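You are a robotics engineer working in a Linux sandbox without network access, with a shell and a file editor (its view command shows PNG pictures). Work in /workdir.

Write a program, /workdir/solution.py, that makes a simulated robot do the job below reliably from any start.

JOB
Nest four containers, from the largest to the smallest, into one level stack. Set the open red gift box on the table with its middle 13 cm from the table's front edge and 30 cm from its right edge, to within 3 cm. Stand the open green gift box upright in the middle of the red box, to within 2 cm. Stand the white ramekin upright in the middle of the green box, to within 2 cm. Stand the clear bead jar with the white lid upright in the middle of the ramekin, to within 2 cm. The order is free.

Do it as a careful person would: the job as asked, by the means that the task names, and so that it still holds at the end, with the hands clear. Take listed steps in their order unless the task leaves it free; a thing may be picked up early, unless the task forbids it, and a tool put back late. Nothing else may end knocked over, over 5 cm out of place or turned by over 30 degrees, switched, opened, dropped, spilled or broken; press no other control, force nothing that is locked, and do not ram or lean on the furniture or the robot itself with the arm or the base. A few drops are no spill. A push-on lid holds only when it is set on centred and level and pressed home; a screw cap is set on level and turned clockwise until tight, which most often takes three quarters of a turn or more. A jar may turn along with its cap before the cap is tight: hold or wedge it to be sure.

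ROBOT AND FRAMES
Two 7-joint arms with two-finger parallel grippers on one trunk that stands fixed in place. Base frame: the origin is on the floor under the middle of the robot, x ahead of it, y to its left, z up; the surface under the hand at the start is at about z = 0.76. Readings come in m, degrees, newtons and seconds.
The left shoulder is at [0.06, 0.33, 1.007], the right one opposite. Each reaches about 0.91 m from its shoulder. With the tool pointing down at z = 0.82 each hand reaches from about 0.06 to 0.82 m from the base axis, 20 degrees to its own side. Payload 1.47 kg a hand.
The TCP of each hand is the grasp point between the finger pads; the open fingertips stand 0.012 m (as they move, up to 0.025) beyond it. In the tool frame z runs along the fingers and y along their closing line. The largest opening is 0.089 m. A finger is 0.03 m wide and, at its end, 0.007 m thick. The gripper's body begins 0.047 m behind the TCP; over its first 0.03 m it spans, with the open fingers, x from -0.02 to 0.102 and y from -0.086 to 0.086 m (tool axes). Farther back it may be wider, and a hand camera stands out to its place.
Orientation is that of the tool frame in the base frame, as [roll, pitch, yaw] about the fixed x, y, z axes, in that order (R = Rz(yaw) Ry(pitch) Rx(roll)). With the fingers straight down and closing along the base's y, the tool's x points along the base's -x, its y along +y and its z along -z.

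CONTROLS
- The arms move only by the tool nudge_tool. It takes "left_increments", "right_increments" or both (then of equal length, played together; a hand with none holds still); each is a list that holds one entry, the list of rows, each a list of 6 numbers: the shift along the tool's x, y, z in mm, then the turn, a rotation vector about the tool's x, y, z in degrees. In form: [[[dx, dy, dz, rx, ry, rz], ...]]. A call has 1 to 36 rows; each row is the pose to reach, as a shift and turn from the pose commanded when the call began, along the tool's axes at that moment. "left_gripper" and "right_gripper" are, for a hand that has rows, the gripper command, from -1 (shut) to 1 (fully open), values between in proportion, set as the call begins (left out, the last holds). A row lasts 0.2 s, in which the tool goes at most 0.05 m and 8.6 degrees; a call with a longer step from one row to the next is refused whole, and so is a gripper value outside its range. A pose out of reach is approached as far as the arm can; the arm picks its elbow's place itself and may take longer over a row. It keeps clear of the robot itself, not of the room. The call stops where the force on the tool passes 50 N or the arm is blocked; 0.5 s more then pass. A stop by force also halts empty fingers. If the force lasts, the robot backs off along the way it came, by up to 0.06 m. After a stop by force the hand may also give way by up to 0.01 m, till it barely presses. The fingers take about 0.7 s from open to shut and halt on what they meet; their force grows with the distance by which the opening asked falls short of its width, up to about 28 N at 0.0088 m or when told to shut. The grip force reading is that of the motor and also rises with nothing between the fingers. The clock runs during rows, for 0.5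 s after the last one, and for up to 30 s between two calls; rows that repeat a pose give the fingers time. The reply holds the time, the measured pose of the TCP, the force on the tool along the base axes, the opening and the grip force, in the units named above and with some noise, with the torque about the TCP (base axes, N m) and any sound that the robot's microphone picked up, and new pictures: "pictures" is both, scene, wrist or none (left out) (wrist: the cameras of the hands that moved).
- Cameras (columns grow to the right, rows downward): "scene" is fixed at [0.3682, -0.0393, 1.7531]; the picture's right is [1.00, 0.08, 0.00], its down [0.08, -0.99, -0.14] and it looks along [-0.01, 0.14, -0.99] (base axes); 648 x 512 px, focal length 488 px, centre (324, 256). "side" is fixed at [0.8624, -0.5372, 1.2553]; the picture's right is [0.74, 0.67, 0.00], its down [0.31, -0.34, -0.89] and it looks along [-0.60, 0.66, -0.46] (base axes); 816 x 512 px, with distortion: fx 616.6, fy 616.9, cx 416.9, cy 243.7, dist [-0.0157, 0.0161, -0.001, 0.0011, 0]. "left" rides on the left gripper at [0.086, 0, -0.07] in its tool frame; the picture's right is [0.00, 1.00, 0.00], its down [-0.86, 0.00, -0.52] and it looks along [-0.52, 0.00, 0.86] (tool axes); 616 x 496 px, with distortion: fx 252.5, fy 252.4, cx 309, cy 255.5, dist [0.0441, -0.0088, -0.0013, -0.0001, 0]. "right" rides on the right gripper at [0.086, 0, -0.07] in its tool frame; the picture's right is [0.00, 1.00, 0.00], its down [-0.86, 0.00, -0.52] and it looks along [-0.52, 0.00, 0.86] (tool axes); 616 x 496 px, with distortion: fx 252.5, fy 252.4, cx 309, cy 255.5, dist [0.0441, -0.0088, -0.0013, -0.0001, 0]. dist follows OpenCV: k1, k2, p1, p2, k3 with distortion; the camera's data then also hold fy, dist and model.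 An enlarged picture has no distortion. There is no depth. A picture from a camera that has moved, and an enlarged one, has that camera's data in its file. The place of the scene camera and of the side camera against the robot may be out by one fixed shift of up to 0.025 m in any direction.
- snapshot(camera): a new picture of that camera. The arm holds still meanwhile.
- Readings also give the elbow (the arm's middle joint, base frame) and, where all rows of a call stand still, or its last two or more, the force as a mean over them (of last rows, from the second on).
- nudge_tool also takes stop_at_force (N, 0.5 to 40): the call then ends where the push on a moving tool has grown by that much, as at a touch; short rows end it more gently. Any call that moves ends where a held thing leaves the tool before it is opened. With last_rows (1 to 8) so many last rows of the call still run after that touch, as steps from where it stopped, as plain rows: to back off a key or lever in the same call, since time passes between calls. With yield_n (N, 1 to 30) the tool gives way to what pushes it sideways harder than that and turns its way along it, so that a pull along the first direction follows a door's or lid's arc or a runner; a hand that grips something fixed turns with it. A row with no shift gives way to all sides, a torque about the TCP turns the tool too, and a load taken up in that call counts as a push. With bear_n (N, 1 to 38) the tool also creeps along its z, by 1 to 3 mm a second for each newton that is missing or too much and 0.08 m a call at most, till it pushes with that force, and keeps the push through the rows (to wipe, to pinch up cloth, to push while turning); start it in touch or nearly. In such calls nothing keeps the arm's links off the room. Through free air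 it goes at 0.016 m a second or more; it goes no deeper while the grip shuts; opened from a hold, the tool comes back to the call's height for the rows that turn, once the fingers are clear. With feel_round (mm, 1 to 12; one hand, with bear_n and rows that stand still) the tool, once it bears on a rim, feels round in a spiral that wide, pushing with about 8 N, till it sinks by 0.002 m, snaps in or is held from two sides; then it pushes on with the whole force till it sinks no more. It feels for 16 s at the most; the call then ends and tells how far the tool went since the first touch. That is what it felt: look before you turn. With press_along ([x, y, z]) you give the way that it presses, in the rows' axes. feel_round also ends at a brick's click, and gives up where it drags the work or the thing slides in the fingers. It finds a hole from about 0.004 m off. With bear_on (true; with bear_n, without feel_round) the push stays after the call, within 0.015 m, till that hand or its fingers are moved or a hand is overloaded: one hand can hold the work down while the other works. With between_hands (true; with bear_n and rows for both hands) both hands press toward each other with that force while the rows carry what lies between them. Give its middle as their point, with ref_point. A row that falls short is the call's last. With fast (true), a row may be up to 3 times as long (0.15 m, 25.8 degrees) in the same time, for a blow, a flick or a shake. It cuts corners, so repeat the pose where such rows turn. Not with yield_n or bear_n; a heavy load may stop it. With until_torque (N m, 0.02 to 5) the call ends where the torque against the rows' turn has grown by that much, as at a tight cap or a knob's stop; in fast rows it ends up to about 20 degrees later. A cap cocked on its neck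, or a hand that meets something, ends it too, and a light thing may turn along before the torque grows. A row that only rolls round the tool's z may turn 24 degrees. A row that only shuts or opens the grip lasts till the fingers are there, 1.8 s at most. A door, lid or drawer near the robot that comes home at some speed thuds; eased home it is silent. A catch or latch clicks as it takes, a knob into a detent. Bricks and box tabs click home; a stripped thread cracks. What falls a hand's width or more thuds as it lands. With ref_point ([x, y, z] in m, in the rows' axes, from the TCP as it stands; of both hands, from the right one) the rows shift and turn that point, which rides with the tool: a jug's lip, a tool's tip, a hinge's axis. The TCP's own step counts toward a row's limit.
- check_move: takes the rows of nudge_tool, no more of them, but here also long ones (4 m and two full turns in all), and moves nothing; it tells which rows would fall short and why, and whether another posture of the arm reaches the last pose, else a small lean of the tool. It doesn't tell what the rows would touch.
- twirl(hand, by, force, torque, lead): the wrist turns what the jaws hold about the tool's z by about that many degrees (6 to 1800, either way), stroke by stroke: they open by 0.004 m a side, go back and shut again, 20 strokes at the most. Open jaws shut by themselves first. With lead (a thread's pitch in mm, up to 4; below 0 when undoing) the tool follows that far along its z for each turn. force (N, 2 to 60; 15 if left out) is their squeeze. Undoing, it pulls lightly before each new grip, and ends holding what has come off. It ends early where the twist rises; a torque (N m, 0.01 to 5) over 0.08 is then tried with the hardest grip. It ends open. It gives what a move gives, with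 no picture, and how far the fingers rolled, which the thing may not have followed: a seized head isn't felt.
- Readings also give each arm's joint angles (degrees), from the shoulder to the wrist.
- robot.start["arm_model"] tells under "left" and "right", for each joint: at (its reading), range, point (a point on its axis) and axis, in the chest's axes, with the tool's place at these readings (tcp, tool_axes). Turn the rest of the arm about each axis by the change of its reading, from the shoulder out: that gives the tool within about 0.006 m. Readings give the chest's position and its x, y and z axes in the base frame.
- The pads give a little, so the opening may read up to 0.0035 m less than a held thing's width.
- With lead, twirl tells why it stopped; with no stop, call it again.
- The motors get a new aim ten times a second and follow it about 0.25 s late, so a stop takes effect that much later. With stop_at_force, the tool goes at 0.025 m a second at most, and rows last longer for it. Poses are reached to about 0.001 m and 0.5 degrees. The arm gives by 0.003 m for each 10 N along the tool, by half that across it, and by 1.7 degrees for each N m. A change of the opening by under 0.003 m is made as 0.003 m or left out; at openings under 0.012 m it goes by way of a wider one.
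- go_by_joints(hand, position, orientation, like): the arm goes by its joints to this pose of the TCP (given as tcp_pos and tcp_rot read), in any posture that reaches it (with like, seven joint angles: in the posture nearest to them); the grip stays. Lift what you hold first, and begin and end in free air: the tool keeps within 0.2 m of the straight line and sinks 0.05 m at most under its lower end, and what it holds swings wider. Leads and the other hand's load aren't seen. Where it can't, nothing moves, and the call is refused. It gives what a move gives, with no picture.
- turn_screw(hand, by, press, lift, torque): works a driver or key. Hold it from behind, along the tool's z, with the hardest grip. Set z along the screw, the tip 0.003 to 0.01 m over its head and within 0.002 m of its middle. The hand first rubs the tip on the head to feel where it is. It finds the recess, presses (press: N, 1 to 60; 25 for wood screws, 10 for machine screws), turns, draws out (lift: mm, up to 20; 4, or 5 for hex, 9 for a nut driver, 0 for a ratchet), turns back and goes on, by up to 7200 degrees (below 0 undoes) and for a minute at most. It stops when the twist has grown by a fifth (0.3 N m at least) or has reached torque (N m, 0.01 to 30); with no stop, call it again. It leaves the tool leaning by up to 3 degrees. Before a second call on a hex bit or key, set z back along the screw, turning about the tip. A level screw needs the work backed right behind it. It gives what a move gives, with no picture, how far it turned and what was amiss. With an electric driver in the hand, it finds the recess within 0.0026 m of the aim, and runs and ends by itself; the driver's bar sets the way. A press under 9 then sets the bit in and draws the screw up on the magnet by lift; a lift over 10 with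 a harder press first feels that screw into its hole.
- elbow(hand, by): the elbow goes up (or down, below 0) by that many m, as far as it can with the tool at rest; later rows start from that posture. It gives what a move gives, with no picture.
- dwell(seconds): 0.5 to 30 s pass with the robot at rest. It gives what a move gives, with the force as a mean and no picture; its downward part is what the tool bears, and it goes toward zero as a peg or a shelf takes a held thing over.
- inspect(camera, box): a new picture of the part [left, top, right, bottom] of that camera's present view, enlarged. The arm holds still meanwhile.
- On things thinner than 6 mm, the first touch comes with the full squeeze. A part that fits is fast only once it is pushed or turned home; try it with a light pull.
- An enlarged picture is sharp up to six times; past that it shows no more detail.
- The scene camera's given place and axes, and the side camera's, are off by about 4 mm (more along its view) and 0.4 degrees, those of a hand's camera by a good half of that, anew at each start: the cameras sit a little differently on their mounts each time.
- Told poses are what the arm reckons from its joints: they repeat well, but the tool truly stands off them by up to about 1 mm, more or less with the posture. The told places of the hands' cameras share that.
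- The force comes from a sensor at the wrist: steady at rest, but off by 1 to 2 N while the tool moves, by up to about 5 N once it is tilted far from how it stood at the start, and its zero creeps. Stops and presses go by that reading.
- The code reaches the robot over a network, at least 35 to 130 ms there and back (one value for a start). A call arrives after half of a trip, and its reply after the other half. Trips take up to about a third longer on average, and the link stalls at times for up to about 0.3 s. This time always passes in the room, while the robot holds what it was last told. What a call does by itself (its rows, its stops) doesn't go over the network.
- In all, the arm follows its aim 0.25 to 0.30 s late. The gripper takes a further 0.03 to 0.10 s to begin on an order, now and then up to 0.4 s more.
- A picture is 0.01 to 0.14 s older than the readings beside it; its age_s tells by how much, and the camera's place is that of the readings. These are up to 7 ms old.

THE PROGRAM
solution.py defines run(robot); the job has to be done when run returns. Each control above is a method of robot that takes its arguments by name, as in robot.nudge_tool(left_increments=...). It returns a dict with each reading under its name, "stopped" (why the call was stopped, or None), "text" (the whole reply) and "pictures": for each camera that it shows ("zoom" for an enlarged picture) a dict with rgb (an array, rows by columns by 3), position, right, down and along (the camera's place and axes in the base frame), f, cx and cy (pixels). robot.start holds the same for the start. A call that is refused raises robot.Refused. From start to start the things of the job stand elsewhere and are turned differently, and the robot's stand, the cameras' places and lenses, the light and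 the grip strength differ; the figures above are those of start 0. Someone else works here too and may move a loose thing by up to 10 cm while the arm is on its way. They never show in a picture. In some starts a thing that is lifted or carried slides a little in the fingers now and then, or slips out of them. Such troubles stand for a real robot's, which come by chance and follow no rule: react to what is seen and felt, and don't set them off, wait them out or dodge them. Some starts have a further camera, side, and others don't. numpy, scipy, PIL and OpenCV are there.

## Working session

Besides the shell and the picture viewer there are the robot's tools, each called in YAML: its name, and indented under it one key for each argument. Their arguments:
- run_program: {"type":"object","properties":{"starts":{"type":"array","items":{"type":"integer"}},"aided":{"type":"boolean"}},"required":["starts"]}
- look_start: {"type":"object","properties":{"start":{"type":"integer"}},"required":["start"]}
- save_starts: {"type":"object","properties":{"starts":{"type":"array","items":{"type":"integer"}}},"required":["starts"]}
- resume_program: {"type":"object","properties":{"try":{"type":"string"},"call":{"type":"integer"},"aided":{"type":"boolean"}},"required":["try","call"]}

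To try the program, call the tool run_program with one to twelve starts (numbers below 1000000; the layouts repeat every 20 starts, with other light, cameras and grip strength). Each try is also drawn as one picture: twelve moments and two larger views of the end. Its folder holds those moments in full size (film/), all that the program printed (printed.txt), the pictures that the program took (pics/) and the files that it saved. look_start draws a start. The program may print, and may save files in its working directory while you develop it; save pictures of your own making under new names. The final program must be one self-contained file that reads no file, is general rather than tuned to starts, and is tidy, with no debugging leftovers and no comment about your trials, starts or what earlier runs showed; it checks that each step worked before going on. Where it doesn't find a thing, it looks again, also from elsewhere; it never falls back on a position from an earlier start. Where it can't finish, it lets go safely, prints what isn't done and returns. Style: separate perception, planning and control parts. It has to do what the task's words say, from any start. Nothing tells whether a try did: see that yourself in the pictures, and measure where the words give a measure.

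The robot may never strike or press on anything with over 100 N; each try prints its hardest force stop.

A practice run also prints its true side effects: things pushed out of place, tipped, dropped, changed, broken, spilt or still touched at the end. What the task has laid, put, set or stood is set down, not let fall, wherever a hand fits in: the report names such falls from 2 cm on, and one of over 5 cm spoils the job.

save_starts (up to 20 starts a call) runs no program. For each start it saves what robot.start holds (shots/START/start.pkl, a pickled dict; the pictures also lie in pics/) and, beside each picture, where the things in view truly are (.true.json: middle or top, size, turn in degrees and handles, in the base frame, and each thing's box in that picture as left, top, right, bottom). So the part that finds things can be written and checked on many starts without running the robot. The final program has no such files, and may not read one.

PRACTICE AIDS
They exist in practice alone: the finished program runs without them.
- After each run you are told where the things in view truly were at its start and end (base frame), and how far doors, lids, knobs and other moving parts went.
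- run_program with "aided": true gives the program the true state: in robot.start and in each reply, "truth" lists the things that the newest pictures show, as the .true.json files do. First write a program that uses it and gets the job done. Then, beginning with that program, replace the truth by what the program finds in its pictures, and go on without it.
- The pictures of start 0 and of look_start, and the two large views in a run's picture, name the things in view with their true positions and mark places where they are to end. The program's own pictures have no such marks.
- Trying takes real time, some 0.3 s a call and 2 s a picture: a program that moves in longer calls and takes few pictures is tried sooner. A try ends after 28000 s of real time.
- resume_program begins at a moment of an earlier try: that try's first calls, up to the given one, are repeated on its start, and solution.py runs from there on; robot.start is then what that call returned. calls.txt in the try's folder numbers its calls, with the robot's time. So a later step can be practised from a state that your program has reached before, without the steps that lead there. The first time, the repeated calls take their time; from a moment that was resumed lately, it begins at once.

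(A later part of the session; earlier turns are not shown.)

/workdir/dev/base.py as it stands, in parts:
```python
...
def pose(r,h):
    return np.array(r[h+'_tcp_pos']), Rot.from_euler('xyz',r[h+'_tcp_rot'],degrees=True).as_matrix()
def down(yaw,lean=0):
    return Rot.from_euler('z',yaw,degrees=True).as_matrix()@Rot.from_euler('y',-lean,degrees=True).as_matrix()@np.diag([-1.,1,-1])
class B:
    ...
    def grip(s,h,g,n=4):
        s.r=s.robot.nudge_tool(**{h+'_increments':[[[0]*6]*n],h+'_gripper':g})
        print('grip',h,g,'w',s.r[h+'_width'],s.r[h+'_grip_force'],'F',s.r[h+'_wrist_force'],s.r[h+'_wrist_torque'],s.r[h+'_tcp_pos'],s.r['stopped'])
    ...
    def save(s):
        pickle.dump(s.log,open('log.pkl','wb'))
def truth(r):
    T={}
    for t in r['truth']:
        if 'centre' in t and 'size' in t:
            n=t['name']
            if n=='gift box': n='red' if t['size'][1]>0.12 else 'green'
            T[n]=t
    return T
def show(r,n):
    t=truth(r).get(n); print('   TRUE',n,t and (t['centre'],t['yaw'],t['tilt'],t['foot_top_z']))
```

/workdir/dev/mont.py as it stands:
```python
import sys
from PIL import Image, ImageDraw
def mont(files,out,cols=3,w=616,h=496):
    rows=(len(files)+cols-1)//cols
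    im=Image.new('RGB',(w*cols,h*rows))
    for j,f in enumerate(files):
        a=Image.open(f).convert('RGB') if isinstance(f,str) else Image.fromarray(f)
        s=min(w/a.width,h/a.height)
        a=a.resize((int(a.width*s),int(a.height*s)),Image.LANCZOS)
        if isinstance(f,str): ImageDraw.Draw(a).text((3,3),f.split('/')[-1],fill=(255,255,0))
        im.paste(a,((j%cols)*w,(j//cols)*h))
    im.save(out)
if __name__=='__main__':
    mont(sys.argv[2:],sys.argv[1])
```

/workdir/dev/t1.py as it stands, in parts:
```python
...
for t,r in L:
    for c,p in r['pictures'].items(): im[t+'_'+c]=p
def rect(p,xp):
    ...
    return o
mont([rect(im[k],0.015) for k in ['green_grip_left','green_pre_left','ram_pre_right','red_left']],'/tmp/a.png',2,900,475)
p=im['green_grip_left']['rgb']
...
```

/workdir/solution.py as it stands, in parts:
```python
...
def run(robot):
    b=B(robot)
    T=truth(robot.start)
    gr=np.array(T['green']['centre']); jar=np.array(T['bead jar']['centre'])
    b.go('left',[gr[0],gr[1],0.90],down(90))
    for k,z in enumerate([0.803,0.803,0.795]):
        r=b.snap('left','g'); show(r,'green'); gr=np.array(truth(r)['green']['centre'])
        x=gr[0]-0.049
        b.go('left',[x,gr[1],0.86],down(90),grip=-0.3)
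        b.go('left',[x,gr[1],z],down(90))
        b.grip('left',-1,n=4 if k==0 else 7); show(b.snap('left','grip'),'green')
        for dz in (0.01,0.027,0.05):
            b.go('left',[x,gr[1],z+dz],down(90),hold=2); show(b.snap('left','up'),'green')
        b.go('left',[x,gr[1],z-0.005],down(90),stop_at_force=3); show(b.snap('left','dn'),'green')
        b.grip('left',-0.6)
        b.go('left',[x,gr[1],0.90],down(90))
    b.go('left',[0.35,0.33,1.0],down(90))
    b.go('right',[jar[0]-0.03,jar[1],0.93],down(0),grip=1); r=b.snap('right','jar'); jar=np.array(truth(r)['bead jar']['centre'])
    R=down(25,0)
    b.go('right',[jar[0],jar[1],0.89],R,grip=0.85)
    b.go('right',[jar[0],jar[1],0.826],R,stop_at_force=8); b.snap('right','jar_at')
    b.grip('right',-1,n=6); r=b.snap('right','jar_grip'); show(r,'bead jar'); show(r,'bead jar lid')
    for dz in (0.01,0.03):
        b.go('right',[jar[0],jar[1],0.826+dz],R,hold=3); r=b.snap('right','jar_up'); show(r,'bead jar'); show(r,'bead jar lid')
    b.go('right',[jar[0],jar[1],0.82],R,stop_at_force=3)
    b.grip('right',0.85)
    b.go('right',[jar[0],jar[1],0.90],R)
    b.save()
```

View /tmp/a.png

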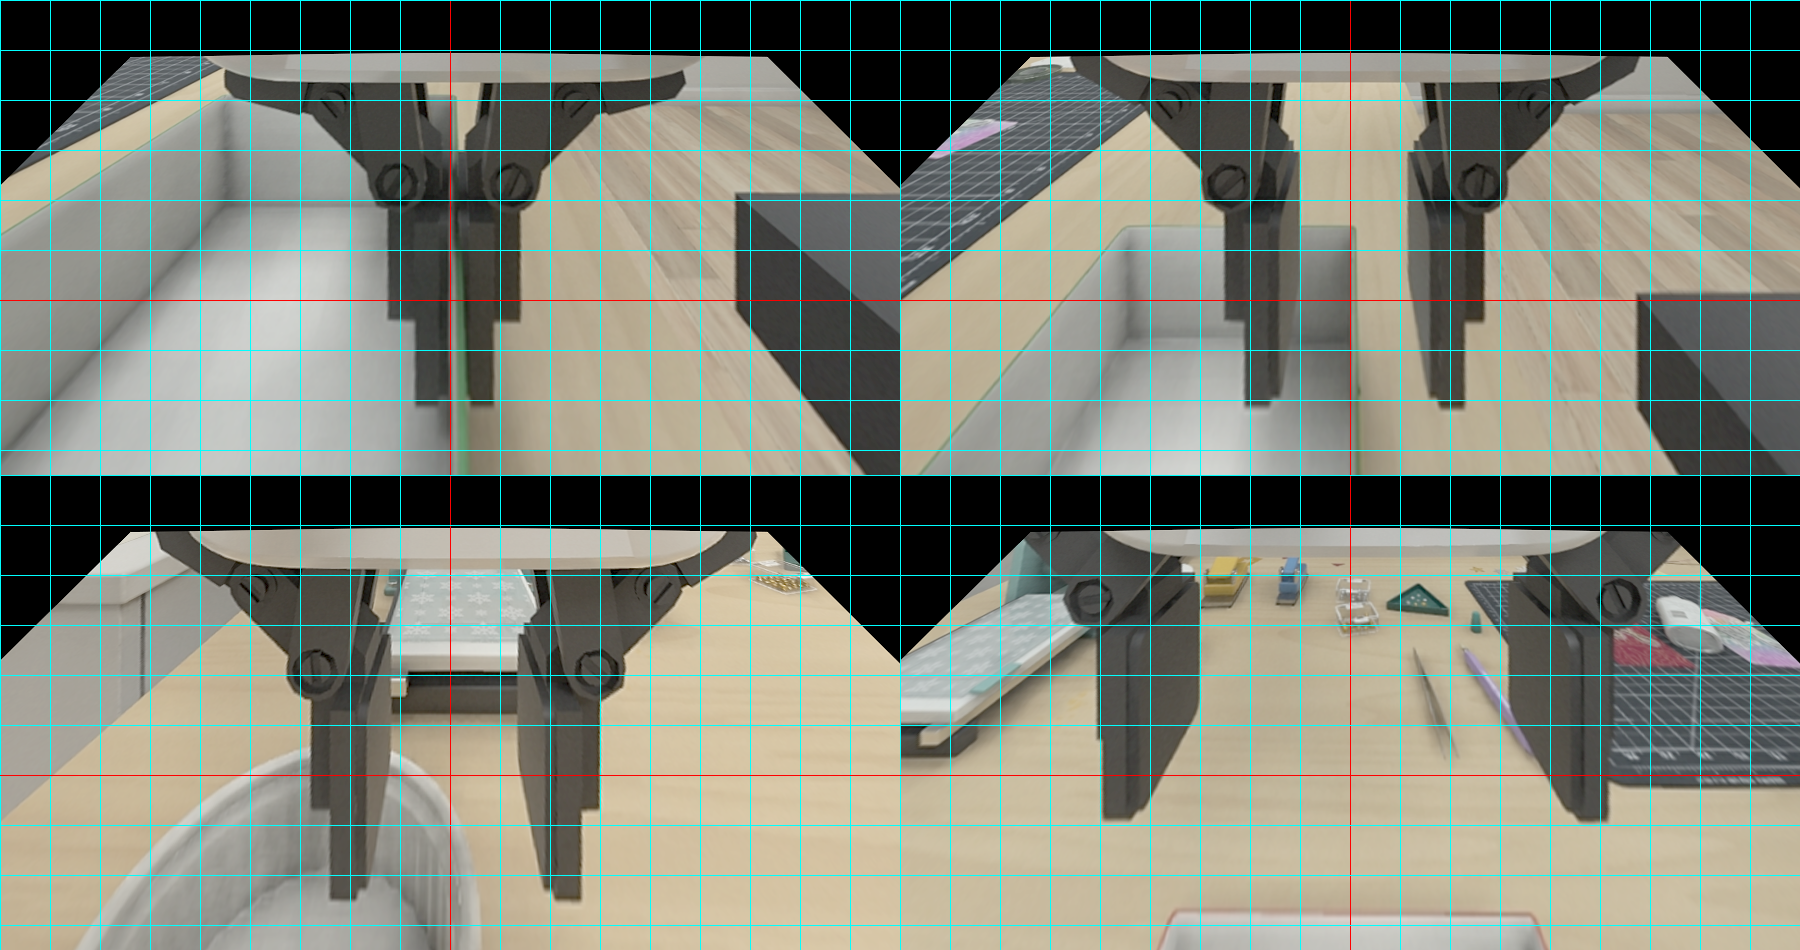

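```bash
cd /workdir; mkdir -p src; cat > src/p0_head.py <<'EOF'
"""Nest a red box, a green box, a ramekin and a bead jar into one stack.

The file has four parts: the shapes of the things and of the hand, perception
(outline search and edge fitting in the pictures), planning (grasps, goals and
carrying heights) and control (arm moves and the checked steps of the job).
Lengths are in metres, poses are 4 x 4 matrices in the base frame, and a thing's
own frame sits in the middle of its underside with z up.
"""
import cv2
import numpy as np
from scipy import ndimage
from scipy.spatial.transform import Rotation

TABLE_Z = 0.76
FROM_FRONT, FROM_RIGHT = 0.13, 0.30
UP = np.array([0.0, 0.0, 1.0])


# ---------------------------------------------------------------------------
# Geometry and shapes
# ---------------------------------------------------------------------------

def unit(v):
    return v / np.maximum(np.linalg.norm(v, axis=-1, keepdims=True), 1e-12)


def turn(axis, degrees):
    return Rotation.from_euler(axis, degrees, degrees=True).as_matrix()


def make_pose(position, rotation=np.eye(3)):
    pose = np.eye(4)
    pose[:3, :3], pose[:3, 3] = rotation, position
    return pose


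def upright(x, y, z, yaw=0.0):
    return make_pose([x, y, z], turn("z", yaw))


def shifted(pose, shift):
    return make_pose(pose[:3, 3] + shift, pose[:3, :3])


def inverse(pose):
    return make_pose(-pose[:3, :3].T @ pose[:3, 3], pose[:3, :3].T)


def transform(pose, points):
    return np.asarray(points) @ pose[:3, :3].T + pose[:3, 3]


def yaw_of(pose):
    return np.degrees(np.arctan2(pose[1, 0], pose[0, 0]))


def tilt_of(pose):
    return np.degrees(np.arccos(np.clip(pose[2, 2], -1, 1)))


def wrap(degrees, period=360.0):
    return (degrees + period / 2) % period - period / 2


def apart(a, b):
    """Level distance between two poses."""
    return float(np.linalg.norm(a[:2, 3] - b[:2, 3]))


def compass(count):
    """Level unit vectors, evenly spread."""
    angles = np.arange(count) * 2 * np.pi / count
    return np.stack([np.cos(angles), np.sin(angles), np.zeros(count)], 1)


class Solid:
    """A convex body given by its faces; the first face is its top."""

    def __init__(self, normals, offsets):
        self.normals, self.offsets = np.asarray(normals, float), np.asarray(offsets, float)

    @classmethod
    def block(cls, low, high):
        axes = np.eye(3)[::-1]
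        return cls(np.vstack([axes, -axes]), np.r_[high[::-1], -np.array(low[::-1])])

    @classmethod
    def drum(cls, radius, height):
        return cls(np.vstack([UP, -UP, compass(16)]), np.r_[height, 0, [radius] * 16])

    def at(self, pose, margin=0.0):
        normals = self.normals @ pose[:3, :3].T
        return Solid(normals, self.offsets + normals @ pose[:3, 3] + margin)

    def distance(self, points):
        return (points @ self.normals.T - self.offsets).max(-1)

    def hides(self, points, eye):
        """Which points it hides from the eye; what lies within it shows through its top."""
        room = self.offsets - points @ self.normals.T
        rate = (eye - points) @ self.normals.T
        crossing = room / np.where(np.abs(rate) < 1e-9, 1e-9, rate)
        leaving = np.where(rate > -1e-9, crossing, np.inf)
        entering = np.where(rate > -1e-9, -np.inf, crossing).max(1)
        met = np.maximum(entering, 0) < np.minimum(leaving.min(1), 1)
        return met & ~((entering <= 0) & (leaving.argmin(1) == 0))


class Box:
    """An open card box, white inside; x runs along its longer side."""

    wall, floor = 0.003, 0.004
    lining = 0.0015          # from the outer face to where the rim turns from colour to white
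    round = False

    def __init__(self, name, length, width, height, channel):
        self.name, self.height = name, height
        self.half = np.array([length, width]) / 2
        self.radius = float(np.linalg.norm(self.half))
        self.period = 90.0 if length == width else 180.0
        self.solid = Solid.block([*-self.half, 0], [*self.half, height])
        self.tint = np.eye(3)[2] - np.eye(3)[channel]
        self.paint = np.eye(3)[channel] - np.eye(3)[1 - channel]
        self.sharp = (1 - np.eye(3)[channel]) / 2

    def rim(self, per_side):
        """Points, tangents and outward normals of the line where the rim turns white."""
        half = np.r_[self.half - self.lining, 0]
        along = np.linspace(-0.92, 0.92, per_side)[:, None]
        parts = []
        for out in compass(4).round():
            tangent = np.cross(UP, out)
            points = out * half + along * tangent * half + UP * self.height
            parts.append([points, np.tile(tangent, (per_side, 1)), np.tile(out, (per_side, 1))])
        return [np.vstack(part) for part in zip(*parts)]

    def rings(self):
        points, _, outward = self.rim(10)
        return [(points, outward, 0)]

    def edges(self, eye):
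        """Visible edge points, their tangents, outward directions and kinds, in its own frame."""
        points, tangents, outward = self.rim(36)
        return points, tangents, outward, np.zeros(len(points), int)


class Round:
    """A round thing, outlined by rounded rings: (radius, height, roundness) of each."""

    round = True
    period = 360.0
    paint = None

    def __init__(self, name, radius, height, top, bottom, tint, hollow=False, floor=0.0):
        self.name, self.radius, self.height, self.floor = name, radius, height, floor
        self.top, self.bottom, self.hollow = top, bottom, hollow
        self.solid = Solid.drum(radius, height)
        self.tint = np.array(tint, float)

    def rings(self):
        """Level outlines, and whether each shows on the far (-1) or near (1) side."""
        out = compass(32)
        return [(out * (radius + bend) + UP * z, out, side)
                for (radius, z, bend), side in ((self.top, -1), (self.bottom, 1))]

    def edges(self, eye):
        """Visible edge points, their tangents, outward directions and kinds, in its own frame."""
        out = compass(96)
        tangents = np.cross(UP, out)
        flank = unit(out * (self.top[1] - self.bottom[1])
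                     - UP * (self.top[0] + self.top[2] - self.bottom[0] - self.bottom[2]))
        parts = []
        for ring, sign in ((self.top, 1), (self.bottom, 1), (self.top, -1))[:2 + self.hollow]:
            centres = out * ring[0] + UP * ring[1]
            sight = unit(eye - centres)
            normal = unit(np.cross(tangents, sight))
            facing = (flank * sight).sum(1)
            if sign < 0:
                shown = facing > 0.05
            else:
                shown = facing > 0.05 if ring is self.bottom else facing < -0.02
            points = centres + sign * ring[2] * normal
            parts.append([points[shown], tangents[shown], normal[shown],
                          np.full(shown.sum(), 1 if sign > 0 else 2)])
        return [np.concatenate(part) for part in zip(*parts)]


RED = Box("red box", 0.140, 0.140, 0.042, channel=0)
GREEN = Box("green box", 0.130, 0.100, 0.052, channel=1)
RAMEKIN = Round("ramekin", 0.045, 0.046, top=(0.0420, 0.0435, 0.0025), bottom=(0.037, 0.004, 0.004),
                tint=(-1, 0, 1), hollow=True, floor=0.008)
JAR = Round("bead jar", 0.031, 0.084, top=(0.0295, 0.083, 0.001), bottom=(0.0302, 0.0725, 0.0005),
            tint=(-0.5, 0, 1))
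THINGS = (RED, GREEN, RAMEKIN, JAR)


def fingertip(width):
    """How far the fingertips stand beyond the TCP at this opening."""
    return 0.0235 - 0.0115 * (width / 0.089) ** 2.5


def hand_blocks(width):
    """The fingers, their links and the palm, as (low, high) corners in the tool frame."""
    tip, gap = fingertip(width), width / 2
    blocks = [([-0.025, -0.06, -0.12], [0.025, 0.06, -0.047])]
    for reach, thick, near, far in ((0.015, 0.007, 0, 0.017), (0.015, 0.013, 0.017, 0.041),
                                    (0.018, 0.020, 0.041, 0.052), (0.018, 0.042, 0.052, 0.075)):
        blocks.append(([-reach, gap, tip - far], [reach, gap + thick, tip - near]))
        blocks.append(([-reach, -gap - thick, tip - far], [reach, -gap, tip - near]))
    return blocks

EOF
cat > src/p1_perc.py <<'EOF'

# ---------------------------------------------------------------------------
# Perception
# ---------------------------------------------------------------------------

class View:
    """One picture with its camera; a hand camera's view also knows the hand that is in it."""

    def __init__(self, picture, tool=None, width=None):
        self.rgb = np.asarray(picture["rgb"], np.float32)
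        self.log = np.log(cv2.GaussianBlur(self.rgb, (0, 0), 0.7) + 12)
        self.eye = np.asarray(picture["position"], float)
        self.axes = unit(np.array([picture[k] for k in ("right", "down", "along")], float))
        self.focal = np.array([picture["f"], picture.get("fy", picture["f"])], float)
        self.centre = np.array([picture["cx"], picture["cy"]], float) - 0.5
        self.dist = np.r_[np.asarray(picture.get("dist", []), float), np.zeros(5)][:5]
        self.size = np.array(self.rgb.shape[1::-1])
        self.tool = tool
        self.free = np.ones(self.rgb.shape[:2], np.float32)
        if tool is not None:
            for low, high in hand_blocks(width):
                corners = np.array(np.meshgrid(*zip(np.array(low) - 0.003, np.array(high) + 0.003)))
                corners = corners.reshape(3, -1).T
                corners[:, 2] = np.maximum(corners[:, 2], -0.056)
                pixels = self.project(transform(tool, corners))[0]
                cv2.fillConvexPoly(self.free, cv2.convexHull(pixels.round().astype(np.int32)), 0.0)

    def project(self, points):
        """Pixels of the points, and whether each lies in the picture."""
        local = (np.asarray(points) - self.eye) @ self.axes.T
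        depth = np.maximum(local[..., 2], 1e-3)
        x, y = local[..., 0] / depth, local[..., 1] / depth
        r2 = np.minimum(x * x + y * y, 3.0)
        k1, k2, p1, p2, k3 = self.dist
        gain = 1 + r2 * (k1 + r2 * (k2 + r2 * k3))
        bent = np.stack([x * gain + 2 * p1 * x * y + p2 * (r2 + 2 * x * x),
                         y * gain + 2 * p2 * x * y + p1 * (r2 + 2 * y * y)], -1)
        pixels = np.clip(bent * self.focal + self.centre, -5000, 5000)
        inside = (local[..., 2] > 0.01) & (r2 < 3.0) & ((pixels > 3) & (pixels < self.size - 4)).all(-1)
        return pixels, inside

    @staticmethod
    def read(image, pixels):
        """The image's values at a two-dimensional array of pixels."""
        return cv2.remap(image, pixels.astype(np.float32), None, cv2.INTER_LINEAR,
                         borderMode=cv2.BORDER_REPLICATE)

    def look_up(self, points):
        """Log colours at a two-dimensional array of points, and whether each is in sight."""
        pixels, inside = self.project(points)
        return self.read(self.log, pixels), inside & (self.read(self.free, pixels) > 0.99)


def level_grid(low, high, cell, z):
    xs, ys = np.arange(low[0], high[0], cell), np.arange(low[1], high[1], cell)
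    return np.stack(np.meshgrid(xs, ys, [z], indexing="ij"), -1)[:, :, 0]


def search(view, thing, base_z, low=(0.05, -0.7), high=(0.95, 0.7), count=3):
    """Poses at which the outline of the upright thing best matches the view."""
    cell, sectors = 0.003, 24
    pad = int(thing.radius / cell) + 2
    layers = []
    for points, outward, side in thing.rings():
        grid = level_grid(np.array(low) - pad * cell, np.array(high) + pad * cell, cell,
                          base_z + points[0, 2])
        colour, seen = view.look_up(grid)
        seen = ndimage.binary_erosion(seen)
        tint = cv2.GaussianBlur((colour @ thing.tint).astype(np.float32), (0, 0), 0.7)
        slope = np.stack(np.gradient(tint), -1)
        steep = np.linalg.norm(slope, axis=-1) + 1e-6
        maps = []
        for out in compass(sectors)[:, :2]:
            match = np.clip(steep / 0.06, 0, 1) * np.clip((-(slope @ out) / steep - 0.75) / 0.15, 0, 1)
            shown = seen & (side * ((view.eye[:2] - grid[..., :2]) @ out) >= 0)
            maps.append(((match * shown).astype(np.float32), shown.astype(np.float32)))
        layers.append((points, outward, maps))
    rows, columns = np.array(grid.shape[:2]) - 2 * pad
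    best, best_yaw = np.zeros((2, rows, columns), np.float32)
    for yaw in [0.0] if thing.round else np.arange(0, thing.period, 4.0):
        total, shown = np.zeros((2, rows, columns), np.float32)
        rotation = turn("z", yaw)
        for points, outward, maps in layers:
            for point, out in zip(points @ rotation.T, outward @ rotation.T):
                i, j = pad + np.round(point[:2] / cell).astype(int)
                match, seen = maps[int(round(np.arctan2(out[1], out[0]) / (2 * np.pi) * sectors)) % sectors]
                total += match[i:i + rows, j:j + columns]
                shown += seen[i:i + rows, j:j + columns]
        score = total / np.maximum(shown, 0.75 * len(layers[0][0]))
        best_yaw[score > best] = yaw
        best = np.maximum(best, score)
    peaks = np.argwhere((best == ndimage.maximum_filter(best, 9)) & (best > 0.35))
    peaks = sorted(peaks, key=lambda peak: -best[tuple(peak)])[:count]
    return [upright(*grid[i + pad, j + pad, :2], base_z, best_yaw[i, j]) for i, j in peaks]


class Fit:
    """A thing's pose as fitted to one view, with the share of its outline that bears it out."""

    def __init__(self, pose, support=0.0, shown=0.0, colour=0.0):
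        self.pose, self.support, self.shown, self.colour = pose, support, shown, colour

    @property
    def merit(self):
        return self.support * min(1.0, self.shown / 0.6) ** 0.5


def edge_samples(view, thing, pose, blockers):
    """The thing's visible edge points with their pixels, image normals and pixels per metre."""
    points, tangents, outward, kinds = thing.edges(transform(inverse(pose), view.eye))
    whole = max(len(points), 1)
    points, tangents, outward = transform(pose, points), tangents @ pose[:3, :3].T, outward @ pose[:3, :3].T
    pixels, keep = view.project(points)
    if keep.any():
        keep &= view.read(view.free, pixels[None])[0] > 0.99
    for solid in blockers:
        keep &= ~solid.hides(points, view.eye)
    points, pixels, tangents, outward = points[keep], pixels[keep], tangents[keep], outward[keep]
    along = unit(view.project(points + 1e-4 * tangents)[0] - pixels)
    normals = along[:, ::-1] * [1, -1]
    scale = ((view.project(points + 1e-4 * outward)[0] - pixels) * normals).sum(1) / 1e-4
    return points, pixels, normals * np.sign(scale)[:, None], kinds[keep], keep.sum() / whole


def edge_offsets(view, thing, pixels, normals, kinds, reach, by_tint):
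    """For each sample, how far along its normal the nearest strong edge lies, and its strength."""
    steps = np.arange(-np.ceil(reach.max()) - 3, np.ceil(reach.max()) + 3.01, 0.5)
    line = pixels[:, None] + steps[None, :, None] * normals[:, None]
    side = (normals[:, ::-1] * [1, -1])[:, None]
    profile = sum(view.read(view.rgb, line + k * side) for k in (-1.5, 0, 1.5)) / 3
    level = ndimage.uniform_filter1d(profile.mean(-1), 17, axis=1)[..., None] + 20
    slope = ndimage.gaussian_filter1d(profile, 1.6, axis=1, order=1) * 2 / level
    paling = -ndimage.gaussian_filter1d(np.log(profile + 12) @ thing.tint, 2.6, axis=1, order=1) * 2
    if thing.round:
        contrast = np.linalg.norm(slope, axis=-1) / np.sqrt(3)
        outline = np.maximum(paling, 0) * 2 + contrast * 0.3 if by_tint else contrast + np.maximum(paling, 0) * 0.7
        response = np.where(kinds[:, None] == 1, outline, slope.mean(-1))
    else:
        response = paling * 1.5 if by_tint else -slope @ thing.sharp
    response = response * (view.read(view.free, line) > 0.5)
    inner = response[:, 1:-1]
    peak = (inner >= response[:, :-2]) & (inner > response[:, 2:])
    nearness = np.clip(1 - 0.5 * (steps[1:-1] / reach[:, None]) ** 2, 0, 1) * (np.abs(steps[1:-1]) <= reach[:, None])
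    rating = np.sqrt(np.maximum(inner, 0)) * peak * nearness
    index = rating.argmax(1)
    row = np.arange(len(index))
    before, at, after = response[row, index], response[row, index + 1], response[row, index + 2]
    offsets = steps[index + 1] + 0.25 * (before - after) / np.minimum(before - 2 * at + after, -1e-9)
    found = rating[row, index] > 0
    return np.where(found, offsets, 0), np.where(found, at, 0)


def fit(view, thing, start, spread, blockers=(), reach=0.008):
    """Fit the thing's edges to the view. Spread tells how far it may be from the start:
    along x, y and z, then about them in degrees."""
    pose = start.copy()
    stiffness = np.diag(1 / np.r_[spread[:3], np.radians(spread[3:])] ** 2)
    moved = np.zeros(6)
    passes = [(r, True) for r in (reach, reach * 0.6) if r > 0.003] + [(0.003, False), (0.002, False), (0.0015, False)]
    for span, by_tint in passes:
        points, pixels, normals, kinds, shown = edge_samples(view, thing, pose, blockers)
        if len(points) < 12:
            return Fit(start)
        zoom = view.focal[0] / ((points - view.eye) @ view.axes[2])
        window = np.clip(span * zoom, 2.5, 30)
        offsets, strength = edge_offsets(view, thing, pixels, normals, kinds, window, by_tint)
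        middle = transform(pose, UP * thing.height)
        by_shift = np.stack([((view.project(points + 1e-4 * axis)[0] - pixels) * normals).sum(1) / 1e-4
                             for axis in np.eye(3)], 1)
        jacobian = np.hstack([by_shift, np.cross(points - middle, by_shift)])
        trust = np.clip((strength - 0.01) / 0.04, 0, 1) * 1.5
        step = np.zeros(6)
        for softness in (1.0, 0.6, 0.4, 0.3, 0.2, 0.2):
            weight = trust / (1 + ((offsets - jacobian @ step) / np.maximum(softness * window, 0.6)) ** 2) ** 2
            step = np.linalg.solve(jacobian.T @ (jacobian * weight[:, None]) + stiffness,
                                   jacobian.T @ (weight * offsets) - stiffness @ moved)
        moved += step
        rotation = Rotation.from_rotvec(step[3:]).as_matrix()
        pose = make_pose(middle + step[:3] + rotation @ (pose[:3, 3] - middle), rotation @ pose[:3, :3])
    close = np.abs(offsets - jacobian @ step) < np.maximum(1.0, 0.0006 * zoom)
    support = float((close * np.clip((strength - 0.01) / 0.02, 0, 1)).mean())
    inside, outside = (view.read(view.log, (pixels + k * normals)[None])[0] for k in (-3.5, 2.0))
    colour = float(np.mean((outside - inside) @ (-thing.tint if thing.round else thing.paint)))
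    return Fit(pose, support, shown, colour)

EOF
cat > dev/common.py <<'EOF'
import pickle,json,glob,sys,os,time
import numpy as np, cv2
sys.path.insert(0,'/workdir/dev')
from mont import mont
def load_src(parts=None):
    g={}
    src=''.join(open(f).read() for f in sorted(glob.glob('/workdir/src/p*.py')))
    exec(compile(src,'solution','exec'),g)
    return type('S',(),{k:(staticmethod(v) if callable(v) and not isinstance(v,type) else v) for k,v in g.items() if not k.startswith('__')}),g
S,G=load_src()
from scipy.spatial.transform import Rotation as Rot
def toolpose(r,h): return S.make_pose(r[h+'_tcp_pos'],Rot.from_euler('xyz',r[h+'_tcp_rot'],degrees=True).as_matrix())
def truth_of(things):
    T={}
    for t in things:
        if 'centre' in t and 'size' in t:
            n=t['name']
            if n=='gift box': n='red box' if t['size'][1]>0.12 else 'green box'
            if n in ('red box','green box','ramekin','bead jar'):
                T[n]=S.upright(t['centre'][0],t['centre'][1],t['foot_top_z'][0],t['yaw'])
    return T
def start(i):
    s=pickle.load(open(f'/workdir/shots/{i}/start.pkl','rb'))
    th=sum([json.load(open(f))['things'] for f in glob.glob(f'/workdir/shots/{i}/pics/*.true.json')],[])
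    V={c:(S.View(p,toolpose(s,c),s[c+'_width']) if c in('left','right') else S.View(p)) for c,p in s['pictures'].items()}
    return s,V,truth_of(th)
def overlay(v,items,z=1,blockers=()):
    im=np.ascontiguousarray(v.rgb.astype(np.uint8)); im[(v.free<0.5)&(cv2.dilate(v.free,np.ones((3,3)))>0.5)]=(255,0,255)
    im=cv2.resize(im,None,fx=z,fy=z,interpolation=cv2.INTER_CUBIC)
    for th,pose in items:
        pts,pix,n,k,sh=S.edge_samples(v,th,pose,blockers)
        for p,kk in zip(pix,k):
            cv2.circle(im,tuple(np.round(((p+0.5)*z-0.5)*16).astype(int)),12,[(0,255,255),(0,0,255),(255,0,0)][kk],-1,cv2.LINE_AA,4)
    return im
EOF
cat > dev/t2.py <<'EOF'
from common import *
ims=[]
for i in map(int,sys.argv[1:]):
    s,V,T=start(i)
    for c in ('left','right','scene'):
        v=V[c]; line=f'{i:2d} {c:5s}'; its=[]
        for th in S.THINGS:
            t0=time.time()
            fs=[S.fit(v,th,p,[.02,.02,.002,.3,.3,10]) for p in S.search(v,th,0.76)]
            good=[f for f in fs if S.apart(f.pose,T[th.name])<0.035]; bad=[f for f in fs if f not in good]
            g=max(good,key=lambda f:f.merit,default=None); b=max(bad,key=lambda f:f.merit,default=None)
            sh=S.edge_samples(v,th,T[th.name],())[-1]
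            if g:
                e=(g.pose-T[th.name])[:3,3]*1000
                line+=f' | {e[0]:4.0f}{e[1]:4.0f} m{g.merit:.2f} c{g.colour:5.2f}'
            else: line+=f' | none (shown {sh:.1f})    '
            line+=f' X{b.merit:.2f},{b.colour:5.2f}' if b and b.merit>0.45 else ' '*11
        print(line)
print(time.time()-t0)
EOF
cd dev; time python3 t2.py 0 1 2 3 4 5 6 7 8 9
```

```text
 0 left  | none (shown 0.3)     X0.67, 0.05 | none (shown 0.0)     X0.88,-0.05 | none (shown 0.0)                |    2   3 m0.91 c 0.33 X0.55, 0.16
 0 right | none (shown 0.0)     X0.75, 0.17 | none (shown 0.0)     X0.68,-0.12 |   -2   1 m1.00 c 0.29            |   -3  -1 m0.97 c 0.40           
 0 scene |    6  12 m0.70 c 0.22            |    7  12 m0.70 c 0.05 X0.63,-0.03 |    5  14 m1.00 c 0.28 X0.49, 0.16 |    5  13 m1.00 c 0.52           
 1 left  |   -0   1 m0.90 c 0.22 X0.78, 0.06 |    1   0 m0.59 c 0.12 X0.75,-0.06 |   -1   4 m0.90 c 0.14 X0.47, 0.14 |    2   0 m0.87 c 0.42 X0.72, 0.16
 1 right | none (shown 0.0)     X0.47, 0.12 | none (shown 0.0)     X0.78,-0.01 |   -0  -1 m1.00 c 0.24            | none (shown 0.0)     X0.69, 0.10
 1 scene |   -0  -8 m0.95 c 0.39 X0.49,-0.06 |   -1  -8 m0.90 c 0.16 X0.55,-0.06 |   -2  -7 m0.79 c 0.17            |   -2  -7 m1.00 c 0.49           
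 2 left  |   -0   2 m0.99 c 0.22 X0.74, 0.09 |   -0  -1 m0.89 c 0.04 X0.96,-0.10 | none (shown 0.2)     X0.61, 0.11 |    0   2 m0.89 c 0.40           
 2 right | none (shown 0.0)                | none (shown 0.0)                |    4   1 m0.70 c 0.26            | none (shown 0.0)     X0.60, 0.14
 2 scene |   -6 -11 m0.68 c 0.32 X0.57, 0.10 |   -6 -10 m0.55 c 0.05 X0.75,-0.04 |   -6  -9 m1.00 c 0.25 X0.63, 0.15 |   -3  -4 m0.60 c 0.43           
 3 left  |   -2  -1 m1.00 c 0.26 X0.74, 0.10 |   -1  -3 m0.73 c 0.07 X0.68,-0.09 |   -2  -1 m0.67 c 0.15 X0.46, 0.13 | none (shown 0.2)     X0.61, 0.20
 3 right |    1  -3 m0.98 c 0.51 X0.83, 0.00 | none (shown 0.0)     X0.80, 0.01 |   -0  -0 m1.00 c 0.22 X0.56, 0.10 | none (shown 0.0)     X0.81, 0.17
 3 scene |    2  17 m0.92 c 0.30 X0.55, 0.10 |    0  16 m0.72 c 0.09            |   -0  18 m0.87 c 0.17            |   -0  16 m1.00 c 0.47           
 4 left  |    1   5 m0.96 c 0.22            |    1   4 m0.50 c 0.11 X0.75,-0.05 |    1   2 m0.56 c 0.12            |    5   4 m0.72 c 0.43           
 4 right |    2   0 m0.93 c 0.45 X0.89, 0.03 | none (shown 0.0)     X0.78,-0.31 |    1   4 m1.00 c 0.26            |   10  15 m0.52 c 0.28 X0.52, 0.10
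 4 scene |   -2 -11 m0.88 c 0.27 X0.49, 0.04 | none (shown 1.0)     X0.52,-0.20 |   -4  -6 m1.00 c 0.20            |   -2 -12 m0.76 c 0.48           
 5 left  |    4   2 m1.00 c 0.19 X0.54, 0.06 |    3  -0 m0.59 c 0.12 X0.57,-0.10 |    4   4 m0.74 c 0.13            |    4   2 m0.90 c 0.40 X0.56, 0.26
 5 right |   -0  -1 m0.77 c 0.76 X0.53, 0.12 | none (shown 0.0)     X0.57,-0.05 |   -1   3 m1.00 c 0.22 X0.48, 0.15 |   -1   0 m0.92 c 0.35 X0.73, 0.14
 5 scene |   10 -12 m0.84 c 0.30            |   12 -12 m0.41 c 0.07            |    6 -13 m0.81 c 0.14            |   17 -11 m0.63 c 0.42 X0.64, 0.16
 6 left  |    3  -0 m0.99 c 0.25 X0.55,-0.08 |    2  -3 m0.79 c 0.11 X0.92,-0.08 | none (shown 0.0)     X0.59, 0.13 | none (shown 0.0)     X0.63, 0.29
 6 right |    1  -4 m0.93 c 0.52 X0.93, 0.09 | none (shown 0.0)     X0.89,-0.07 |    3  -0 m1.00 c 0.25 X0.55, 0.11 | none (shown 0.0)     X0.53, 0.03
 6 scene |   -4   3 m0.89 c 0.34 X0.57, 0.11 |   -4   4 m0.39 c 0.08 X0.77,-0.07 |   -6   4 m1.00 c 0.27 X0.54, 0.14 |   -4   3 m0.76 c 0.50           
 7 left  |    1  -1 m1.00 c 0.26 X0.55, 0.08 |   -0  -3 m0.73 c 0.10 X0.73,-0.07 | none (shown 0.0)     X0.47, 0.13 |    2  -1 m0.90 c 0.38           
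 7 right |   -2  -4 m0.93 c 0.43 X0.91, 0.05 | none (shown 0.0)     X0.85,-0.03 |   -1   0 m0.94 c 0.19            |   -0   2 m0.89 c 0.34 X0.56, 0.14
 7 scene |   -7  12 m0.92 c 0.34            |   -7  11 m0.61 c 0.10 X0.48,-0.07 |   -5  12 m0.90 c 0.15            |   -1  14 m0.67 c 0.49           
 8 left  |    0   2 m1.00 c 0.20            |    0  -0 m0.87 c 0.07 X0.60,-0.10 |   -1   7 m0.86 c 0.13 X0.47, 0.10 |    0   2 m0.86 c 0.43           
 8 right |    1   1 m1.00 c 0.54 X0.89, 0.06 | none (shown 0.0)     X0.91,-0.05 |   -2   4 m0.90 c 0.24 X0.56, 0.25 |    2   5 m0.92 c 0.37 X0.59, 0.11
 8 scene |   12 -13 m0.80 c 0.40            |   12 -13 m0.86 c 0.12 X0.70,-0.32 |   12 -12 m0.80 c 0.16            |   15 -12 m0.85 c 0.48           
 9 left  |    2   1 m1.00 c 0.23 X0.68, 0.05 |    1  -0 m0.69 c 0.16 X0.72,-0.08 | none (shown 0.0)     X0.48, 0.11 |    4  -0 m0.87 c 0.39 X0.59, 0.28
 9 right | none (shown 0.0)     X0.72, 0.11 | none (shown 0.0)     X0.72,-0.07 |    1  -3 m1.00 c 0.25 X0.55, 0.05 |    4   6 m0.69 c 0.32 X0.56, 0.17
 9 scene |   -6 -14 m0.96 c 0.33            |   -5 -14 m0.72 c 0.15 X0.52,-0.07 |   -6 -12 m0.94 c 0.18 X0.47, 0.12 |   -4 -13 m0.87 c 0.47           
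0.23538827896118164
real	0m32.975s
user	0m31.114s
sys	0m2.182s
```

```bash
cd /workdir/dev; cat > t3.py <<'EOF'
from common import *
L=dict(pickle.load(open('../runs/002_start0/log.pkl','rb')))
def V(tag,c,w):
    p=L[tag]['pictures'][c]
    ax=np.array([p['right'],p['down'],p['along']]); 
    A=np.array([[0,1,0],[-0.8561,0,-0.5168],[-0.5168,0,0.8561]])
    R=ax.T@A
    tool=S.make_pose(p['position']-R@[0.086,0,-0.07],R)
    return S.View(p,tool,w),truth_of(L[tag]['truth'])
ims=[]
for tag,c,w,th in [('red','left',.089,S.RED),('green','left',.089,S.GREEN),('green90','left',.089,S.GREEN),('green_pre','left',.03,S.GREEN),('green_grip','left',.003,S.GREEN),('green_up','left',.003,S.GREEN),('ram','right',.089,S.RAMEKIN),('ram_pre','right',.035,S.RAMEKIN),('ram_at','right',.035,S.RAMEKIN),('ram_up','right',.008,S.RAMEKIN),('jar','right',.089,S.JAR),('jar_pre','right',.089,S.JAR)]:
    v,T=V(tag,c,w)
    f=S.fit(v,th,T[th.name],[.01,.01,.01,3,3,5])
    print(tag,np.round((f.pose-T[th.name])[:3,3]*1000,1),np.round(Rot.from_matrix(f.pose[:3,:3]@T[th.name][:3,:3].T).as_rotvec(degrees=True),2),round(f.support,2),round(f.shown,2),round(f.colour,2))
    o=overlay(v,[(th,f.pose)],2)
    pix=S.edge_samples(v,th,f.pose,())[1]*2; lo=np.maximum(pix.min(0)-40,0).astype(int); hi=(pix.max(0)+40).astype(int)
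    ims.append(o[lo[1]:hi[1],lo[0]:hi[0]])
mont([ims[i] for i in (2,4,6,7,9,11)],'/tmp/a.png',3,600,500)
EOF
python3 t3.py
```

```text
red [0.7 1.3 2.5] [-0.21  0.15  0.27] 1.0 1.0 0.28
green [1.1 1.5 2.4] [ 0.37 -0.53  0.38] 1.0 1.0 0.1
green90 [-1.7  0.1  2.4] [-0.79  0.32  0.21] 0.85 1.0 0.12
green_pre [-1.1  0.9  0.8] [-0.68 -1.24 -0.06] 0.84 0.8 0.18Traceback (most recent call last):
  File "/workdir/dev/t3.py", line 12, in <module>
    v,T=V(tag,c,w)
        ~^^^^^^^^^
  File "/workdir/dev/t3.py", line 4, in V
    p=L[tag]['pictures'][c]
      ~~~~~~~~~~~~~~~~~~^^^
KeyError: 'left'
```

View /tmp/a.png

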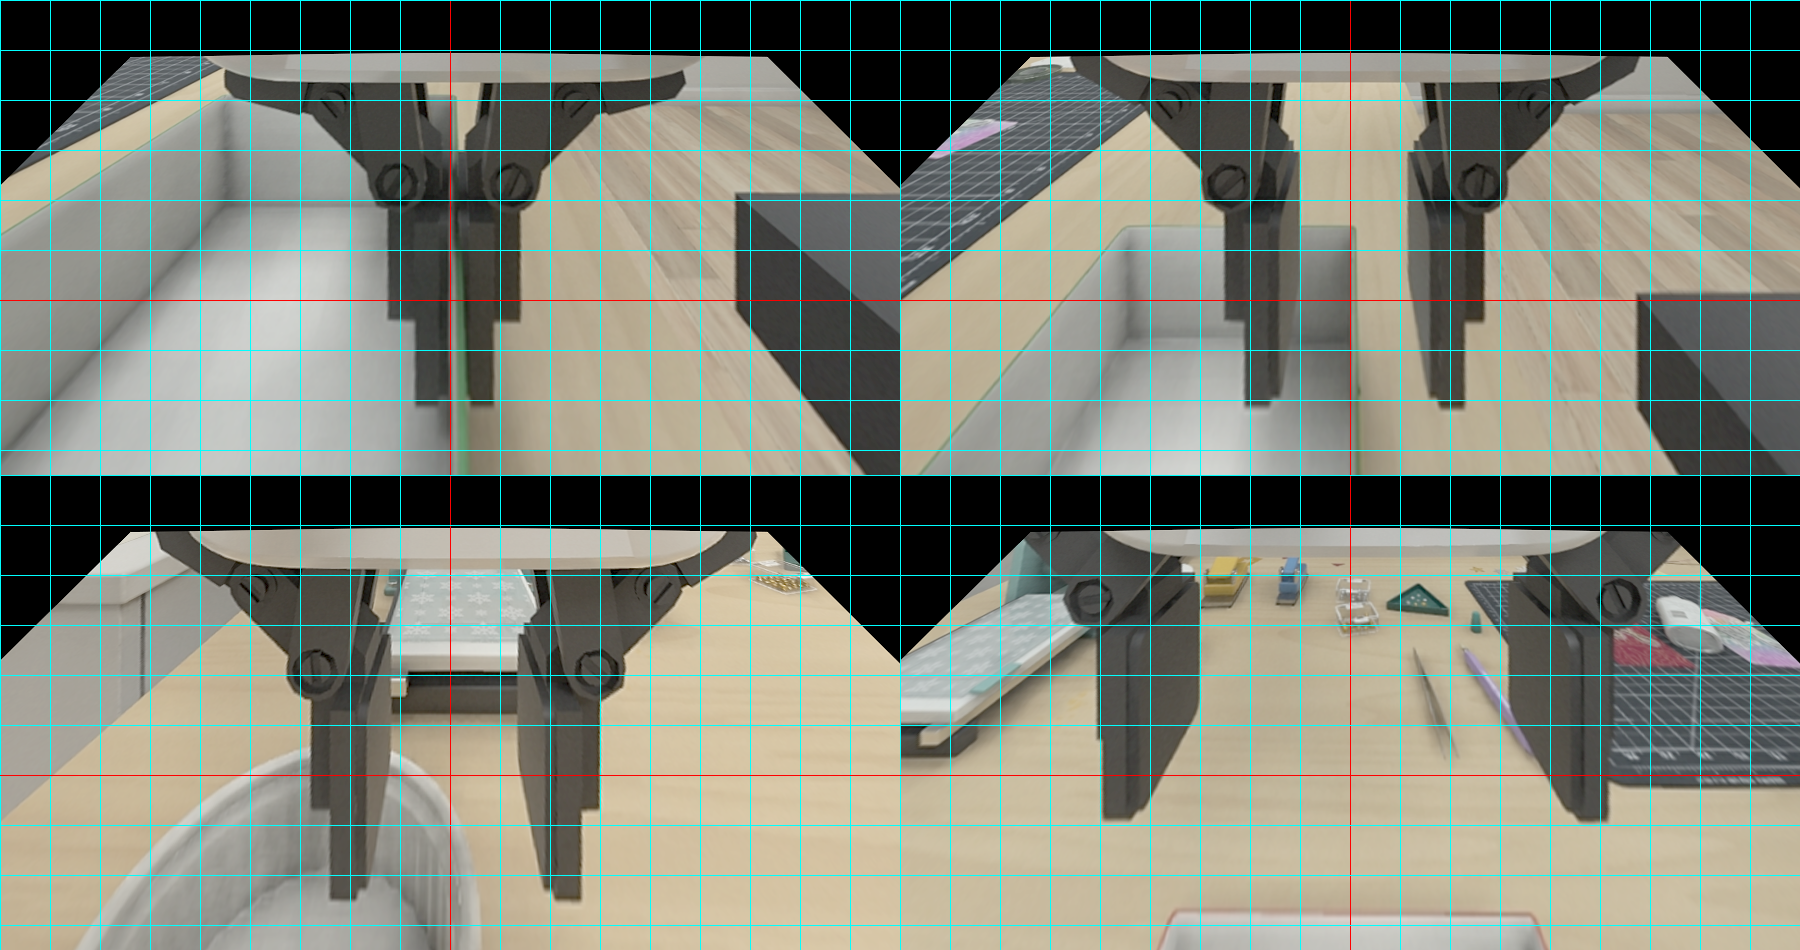

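```bash
cd /workdir; cat dev/base.py > solution.py; cat >> solution.py <<'EOF'
def Rz(a): return Rot.from_euler('z',a,degrees=True).as_matrix()
def wrap(a,p=360): return (a+p/2)%p-p/2
def run(robot):
    b=B(robot); T=truth(robot.start); psi={'left':0,'right':0}
    strip=[t for t in robot.start['truth'] if t['name']=='table front strip'][0]['top']
    goal=np.array([strip[0]-0.135+0.13,strip[1]-0.9+0.3,0])
    def look(h,tag,n=None):
        r=robot.snapshot(camera=h); b.log.append((tag,h,{k:v for k,v in b.r.items() if k not in('pictures','truth')},r)); T.update(truth(r))
        if n: show(r,n)
    def go(h,p,y,**kw):
        while abs(y-psi[h])>150:
            psi[h]+=np.sign(y-psi[h])*100; b.go(h,pose(b.r,h)[0],down(psi[h]))
        psi[h]=y; return b.go(h,np.array(p),down(y),**kw)
    go('left',[0.33,0.22,1.08],0); look('left','survey'); go('right',[0.33,-0.25,1.08],0); look('right','survey'); look('scene','survey')
    go('right',[0.33,-0.42,1.05],0)
    def job(h,n,off,y0,zg,g0,g1,dst,y1,zrim,zfloor):
        # off: grip point relative to the thing's middle at pick
        for k in range(3):
            c=np.array(T[n]['centre']); c[2]=0
            go(h,c+off+[0,0,zg+0.10],y0,grip=g0); look(h,n+' look',n)
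            c=np.array(T[n]['centre']); c[2]=0
            go(h,c+off+[0,0,zg+0.05],y0); look(h,n+' pre',n)
            if np.linalg.norm(np.array(T[n]['centre'])[:2]-c[:2])>0.003: continue
            go(h,c+off+[0,0,zg],y0,stop_at_force=6); look(h,n+' at',n)
            if np.linalg.norm(np.array(T[n]['centre'])[:2]-c[:2])>0.003: go(h,c+off+[0,0,zg+0.1],y0); continue
            break
        b.grip(h,-1); look(h,n+' grip',n)
        go(h,c+off+[0,0,zg+0.02],y0,hold=1); look(h,n+' lift',n)
        zc=zg+max(0.02,zrim-0.76+0.025)
        go(h,c+off+[0,0,zc],y0,hold=1); look(h,n+' high',n)
        o1=Rz(y1-y0)@off
        go(h,(c+off+dst+o1)/2+[0,0,zc],(y0+y1)/2,step=0.02); look(h,n+' mid',n)
        go(h,dst+o1+[0,0,zc],y1,step=0.02); look(h,n+' hover',n)
        p=pose(b.r,h)[0]; t=T[n]
        p=p+np.r_[dst[:2]-t['centre'][:2],zrim+0.006-t['foot_top_z'][0]]
        go(h,p,y1); look(h,n+' near',n)
        go(h,p+[0,0,zfloor-zrim-0.012],y1,stop_at_force=4,step=0.004); look(h,n+' down',n)
        b.grip(h,g1); look(h,n+' open',n)
        p=pose(b.r,h)[0]
        go(h,p+[0,0,0.06],y1,step=0.015); look(h,n+' off',n)
        go(h,[dst[0],dst[1],0.93],y1,grip=1); look(h,n+' check',n)
    a=wrap(T['red']['yaw']-90,90)+90
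    job('left','red',Rz(a)@[0,-0.0685,0],a,0.794,-0.3,-0.6,goal,90,0.76,0.76)
    d=np.r_[T['red']['centre'][:2],0]; a=wrap(T['green']['yaw']+90,180)+90; a1=wrap(T['red']['yaw'],90)+90
    job('left','green',Rz(a)@[0,-0.0485,0],a,0.799,-0.3,-0.78,d+Rz(a1)@[0,0.004,0],a1,0.802,0.764)
    go('left',[0.33,0.40,1.05],90)
    d=np.r_[T['green']['centre'][:2],0]; a1=wrap(T['green']['yaw'],90)
    job('right','ramekin',np.array([0,0.04,0]),0,0.803,-0.25,-0.66,d+Rz(a1)@[0,-0.004,0],a1,0.816,0.768)
    d=np.r_[T['ramekin']['centre'][:2],0]
    job('right','bead jar',np.zeros(3),0,0.826,0.9,0.75,d,0,0.816,0.776)
    go('right',[0.33,-0.25,1.08],0); look('right','final'); look('scene','final')
    b.save()
EOF
```

```text
(no output)
```

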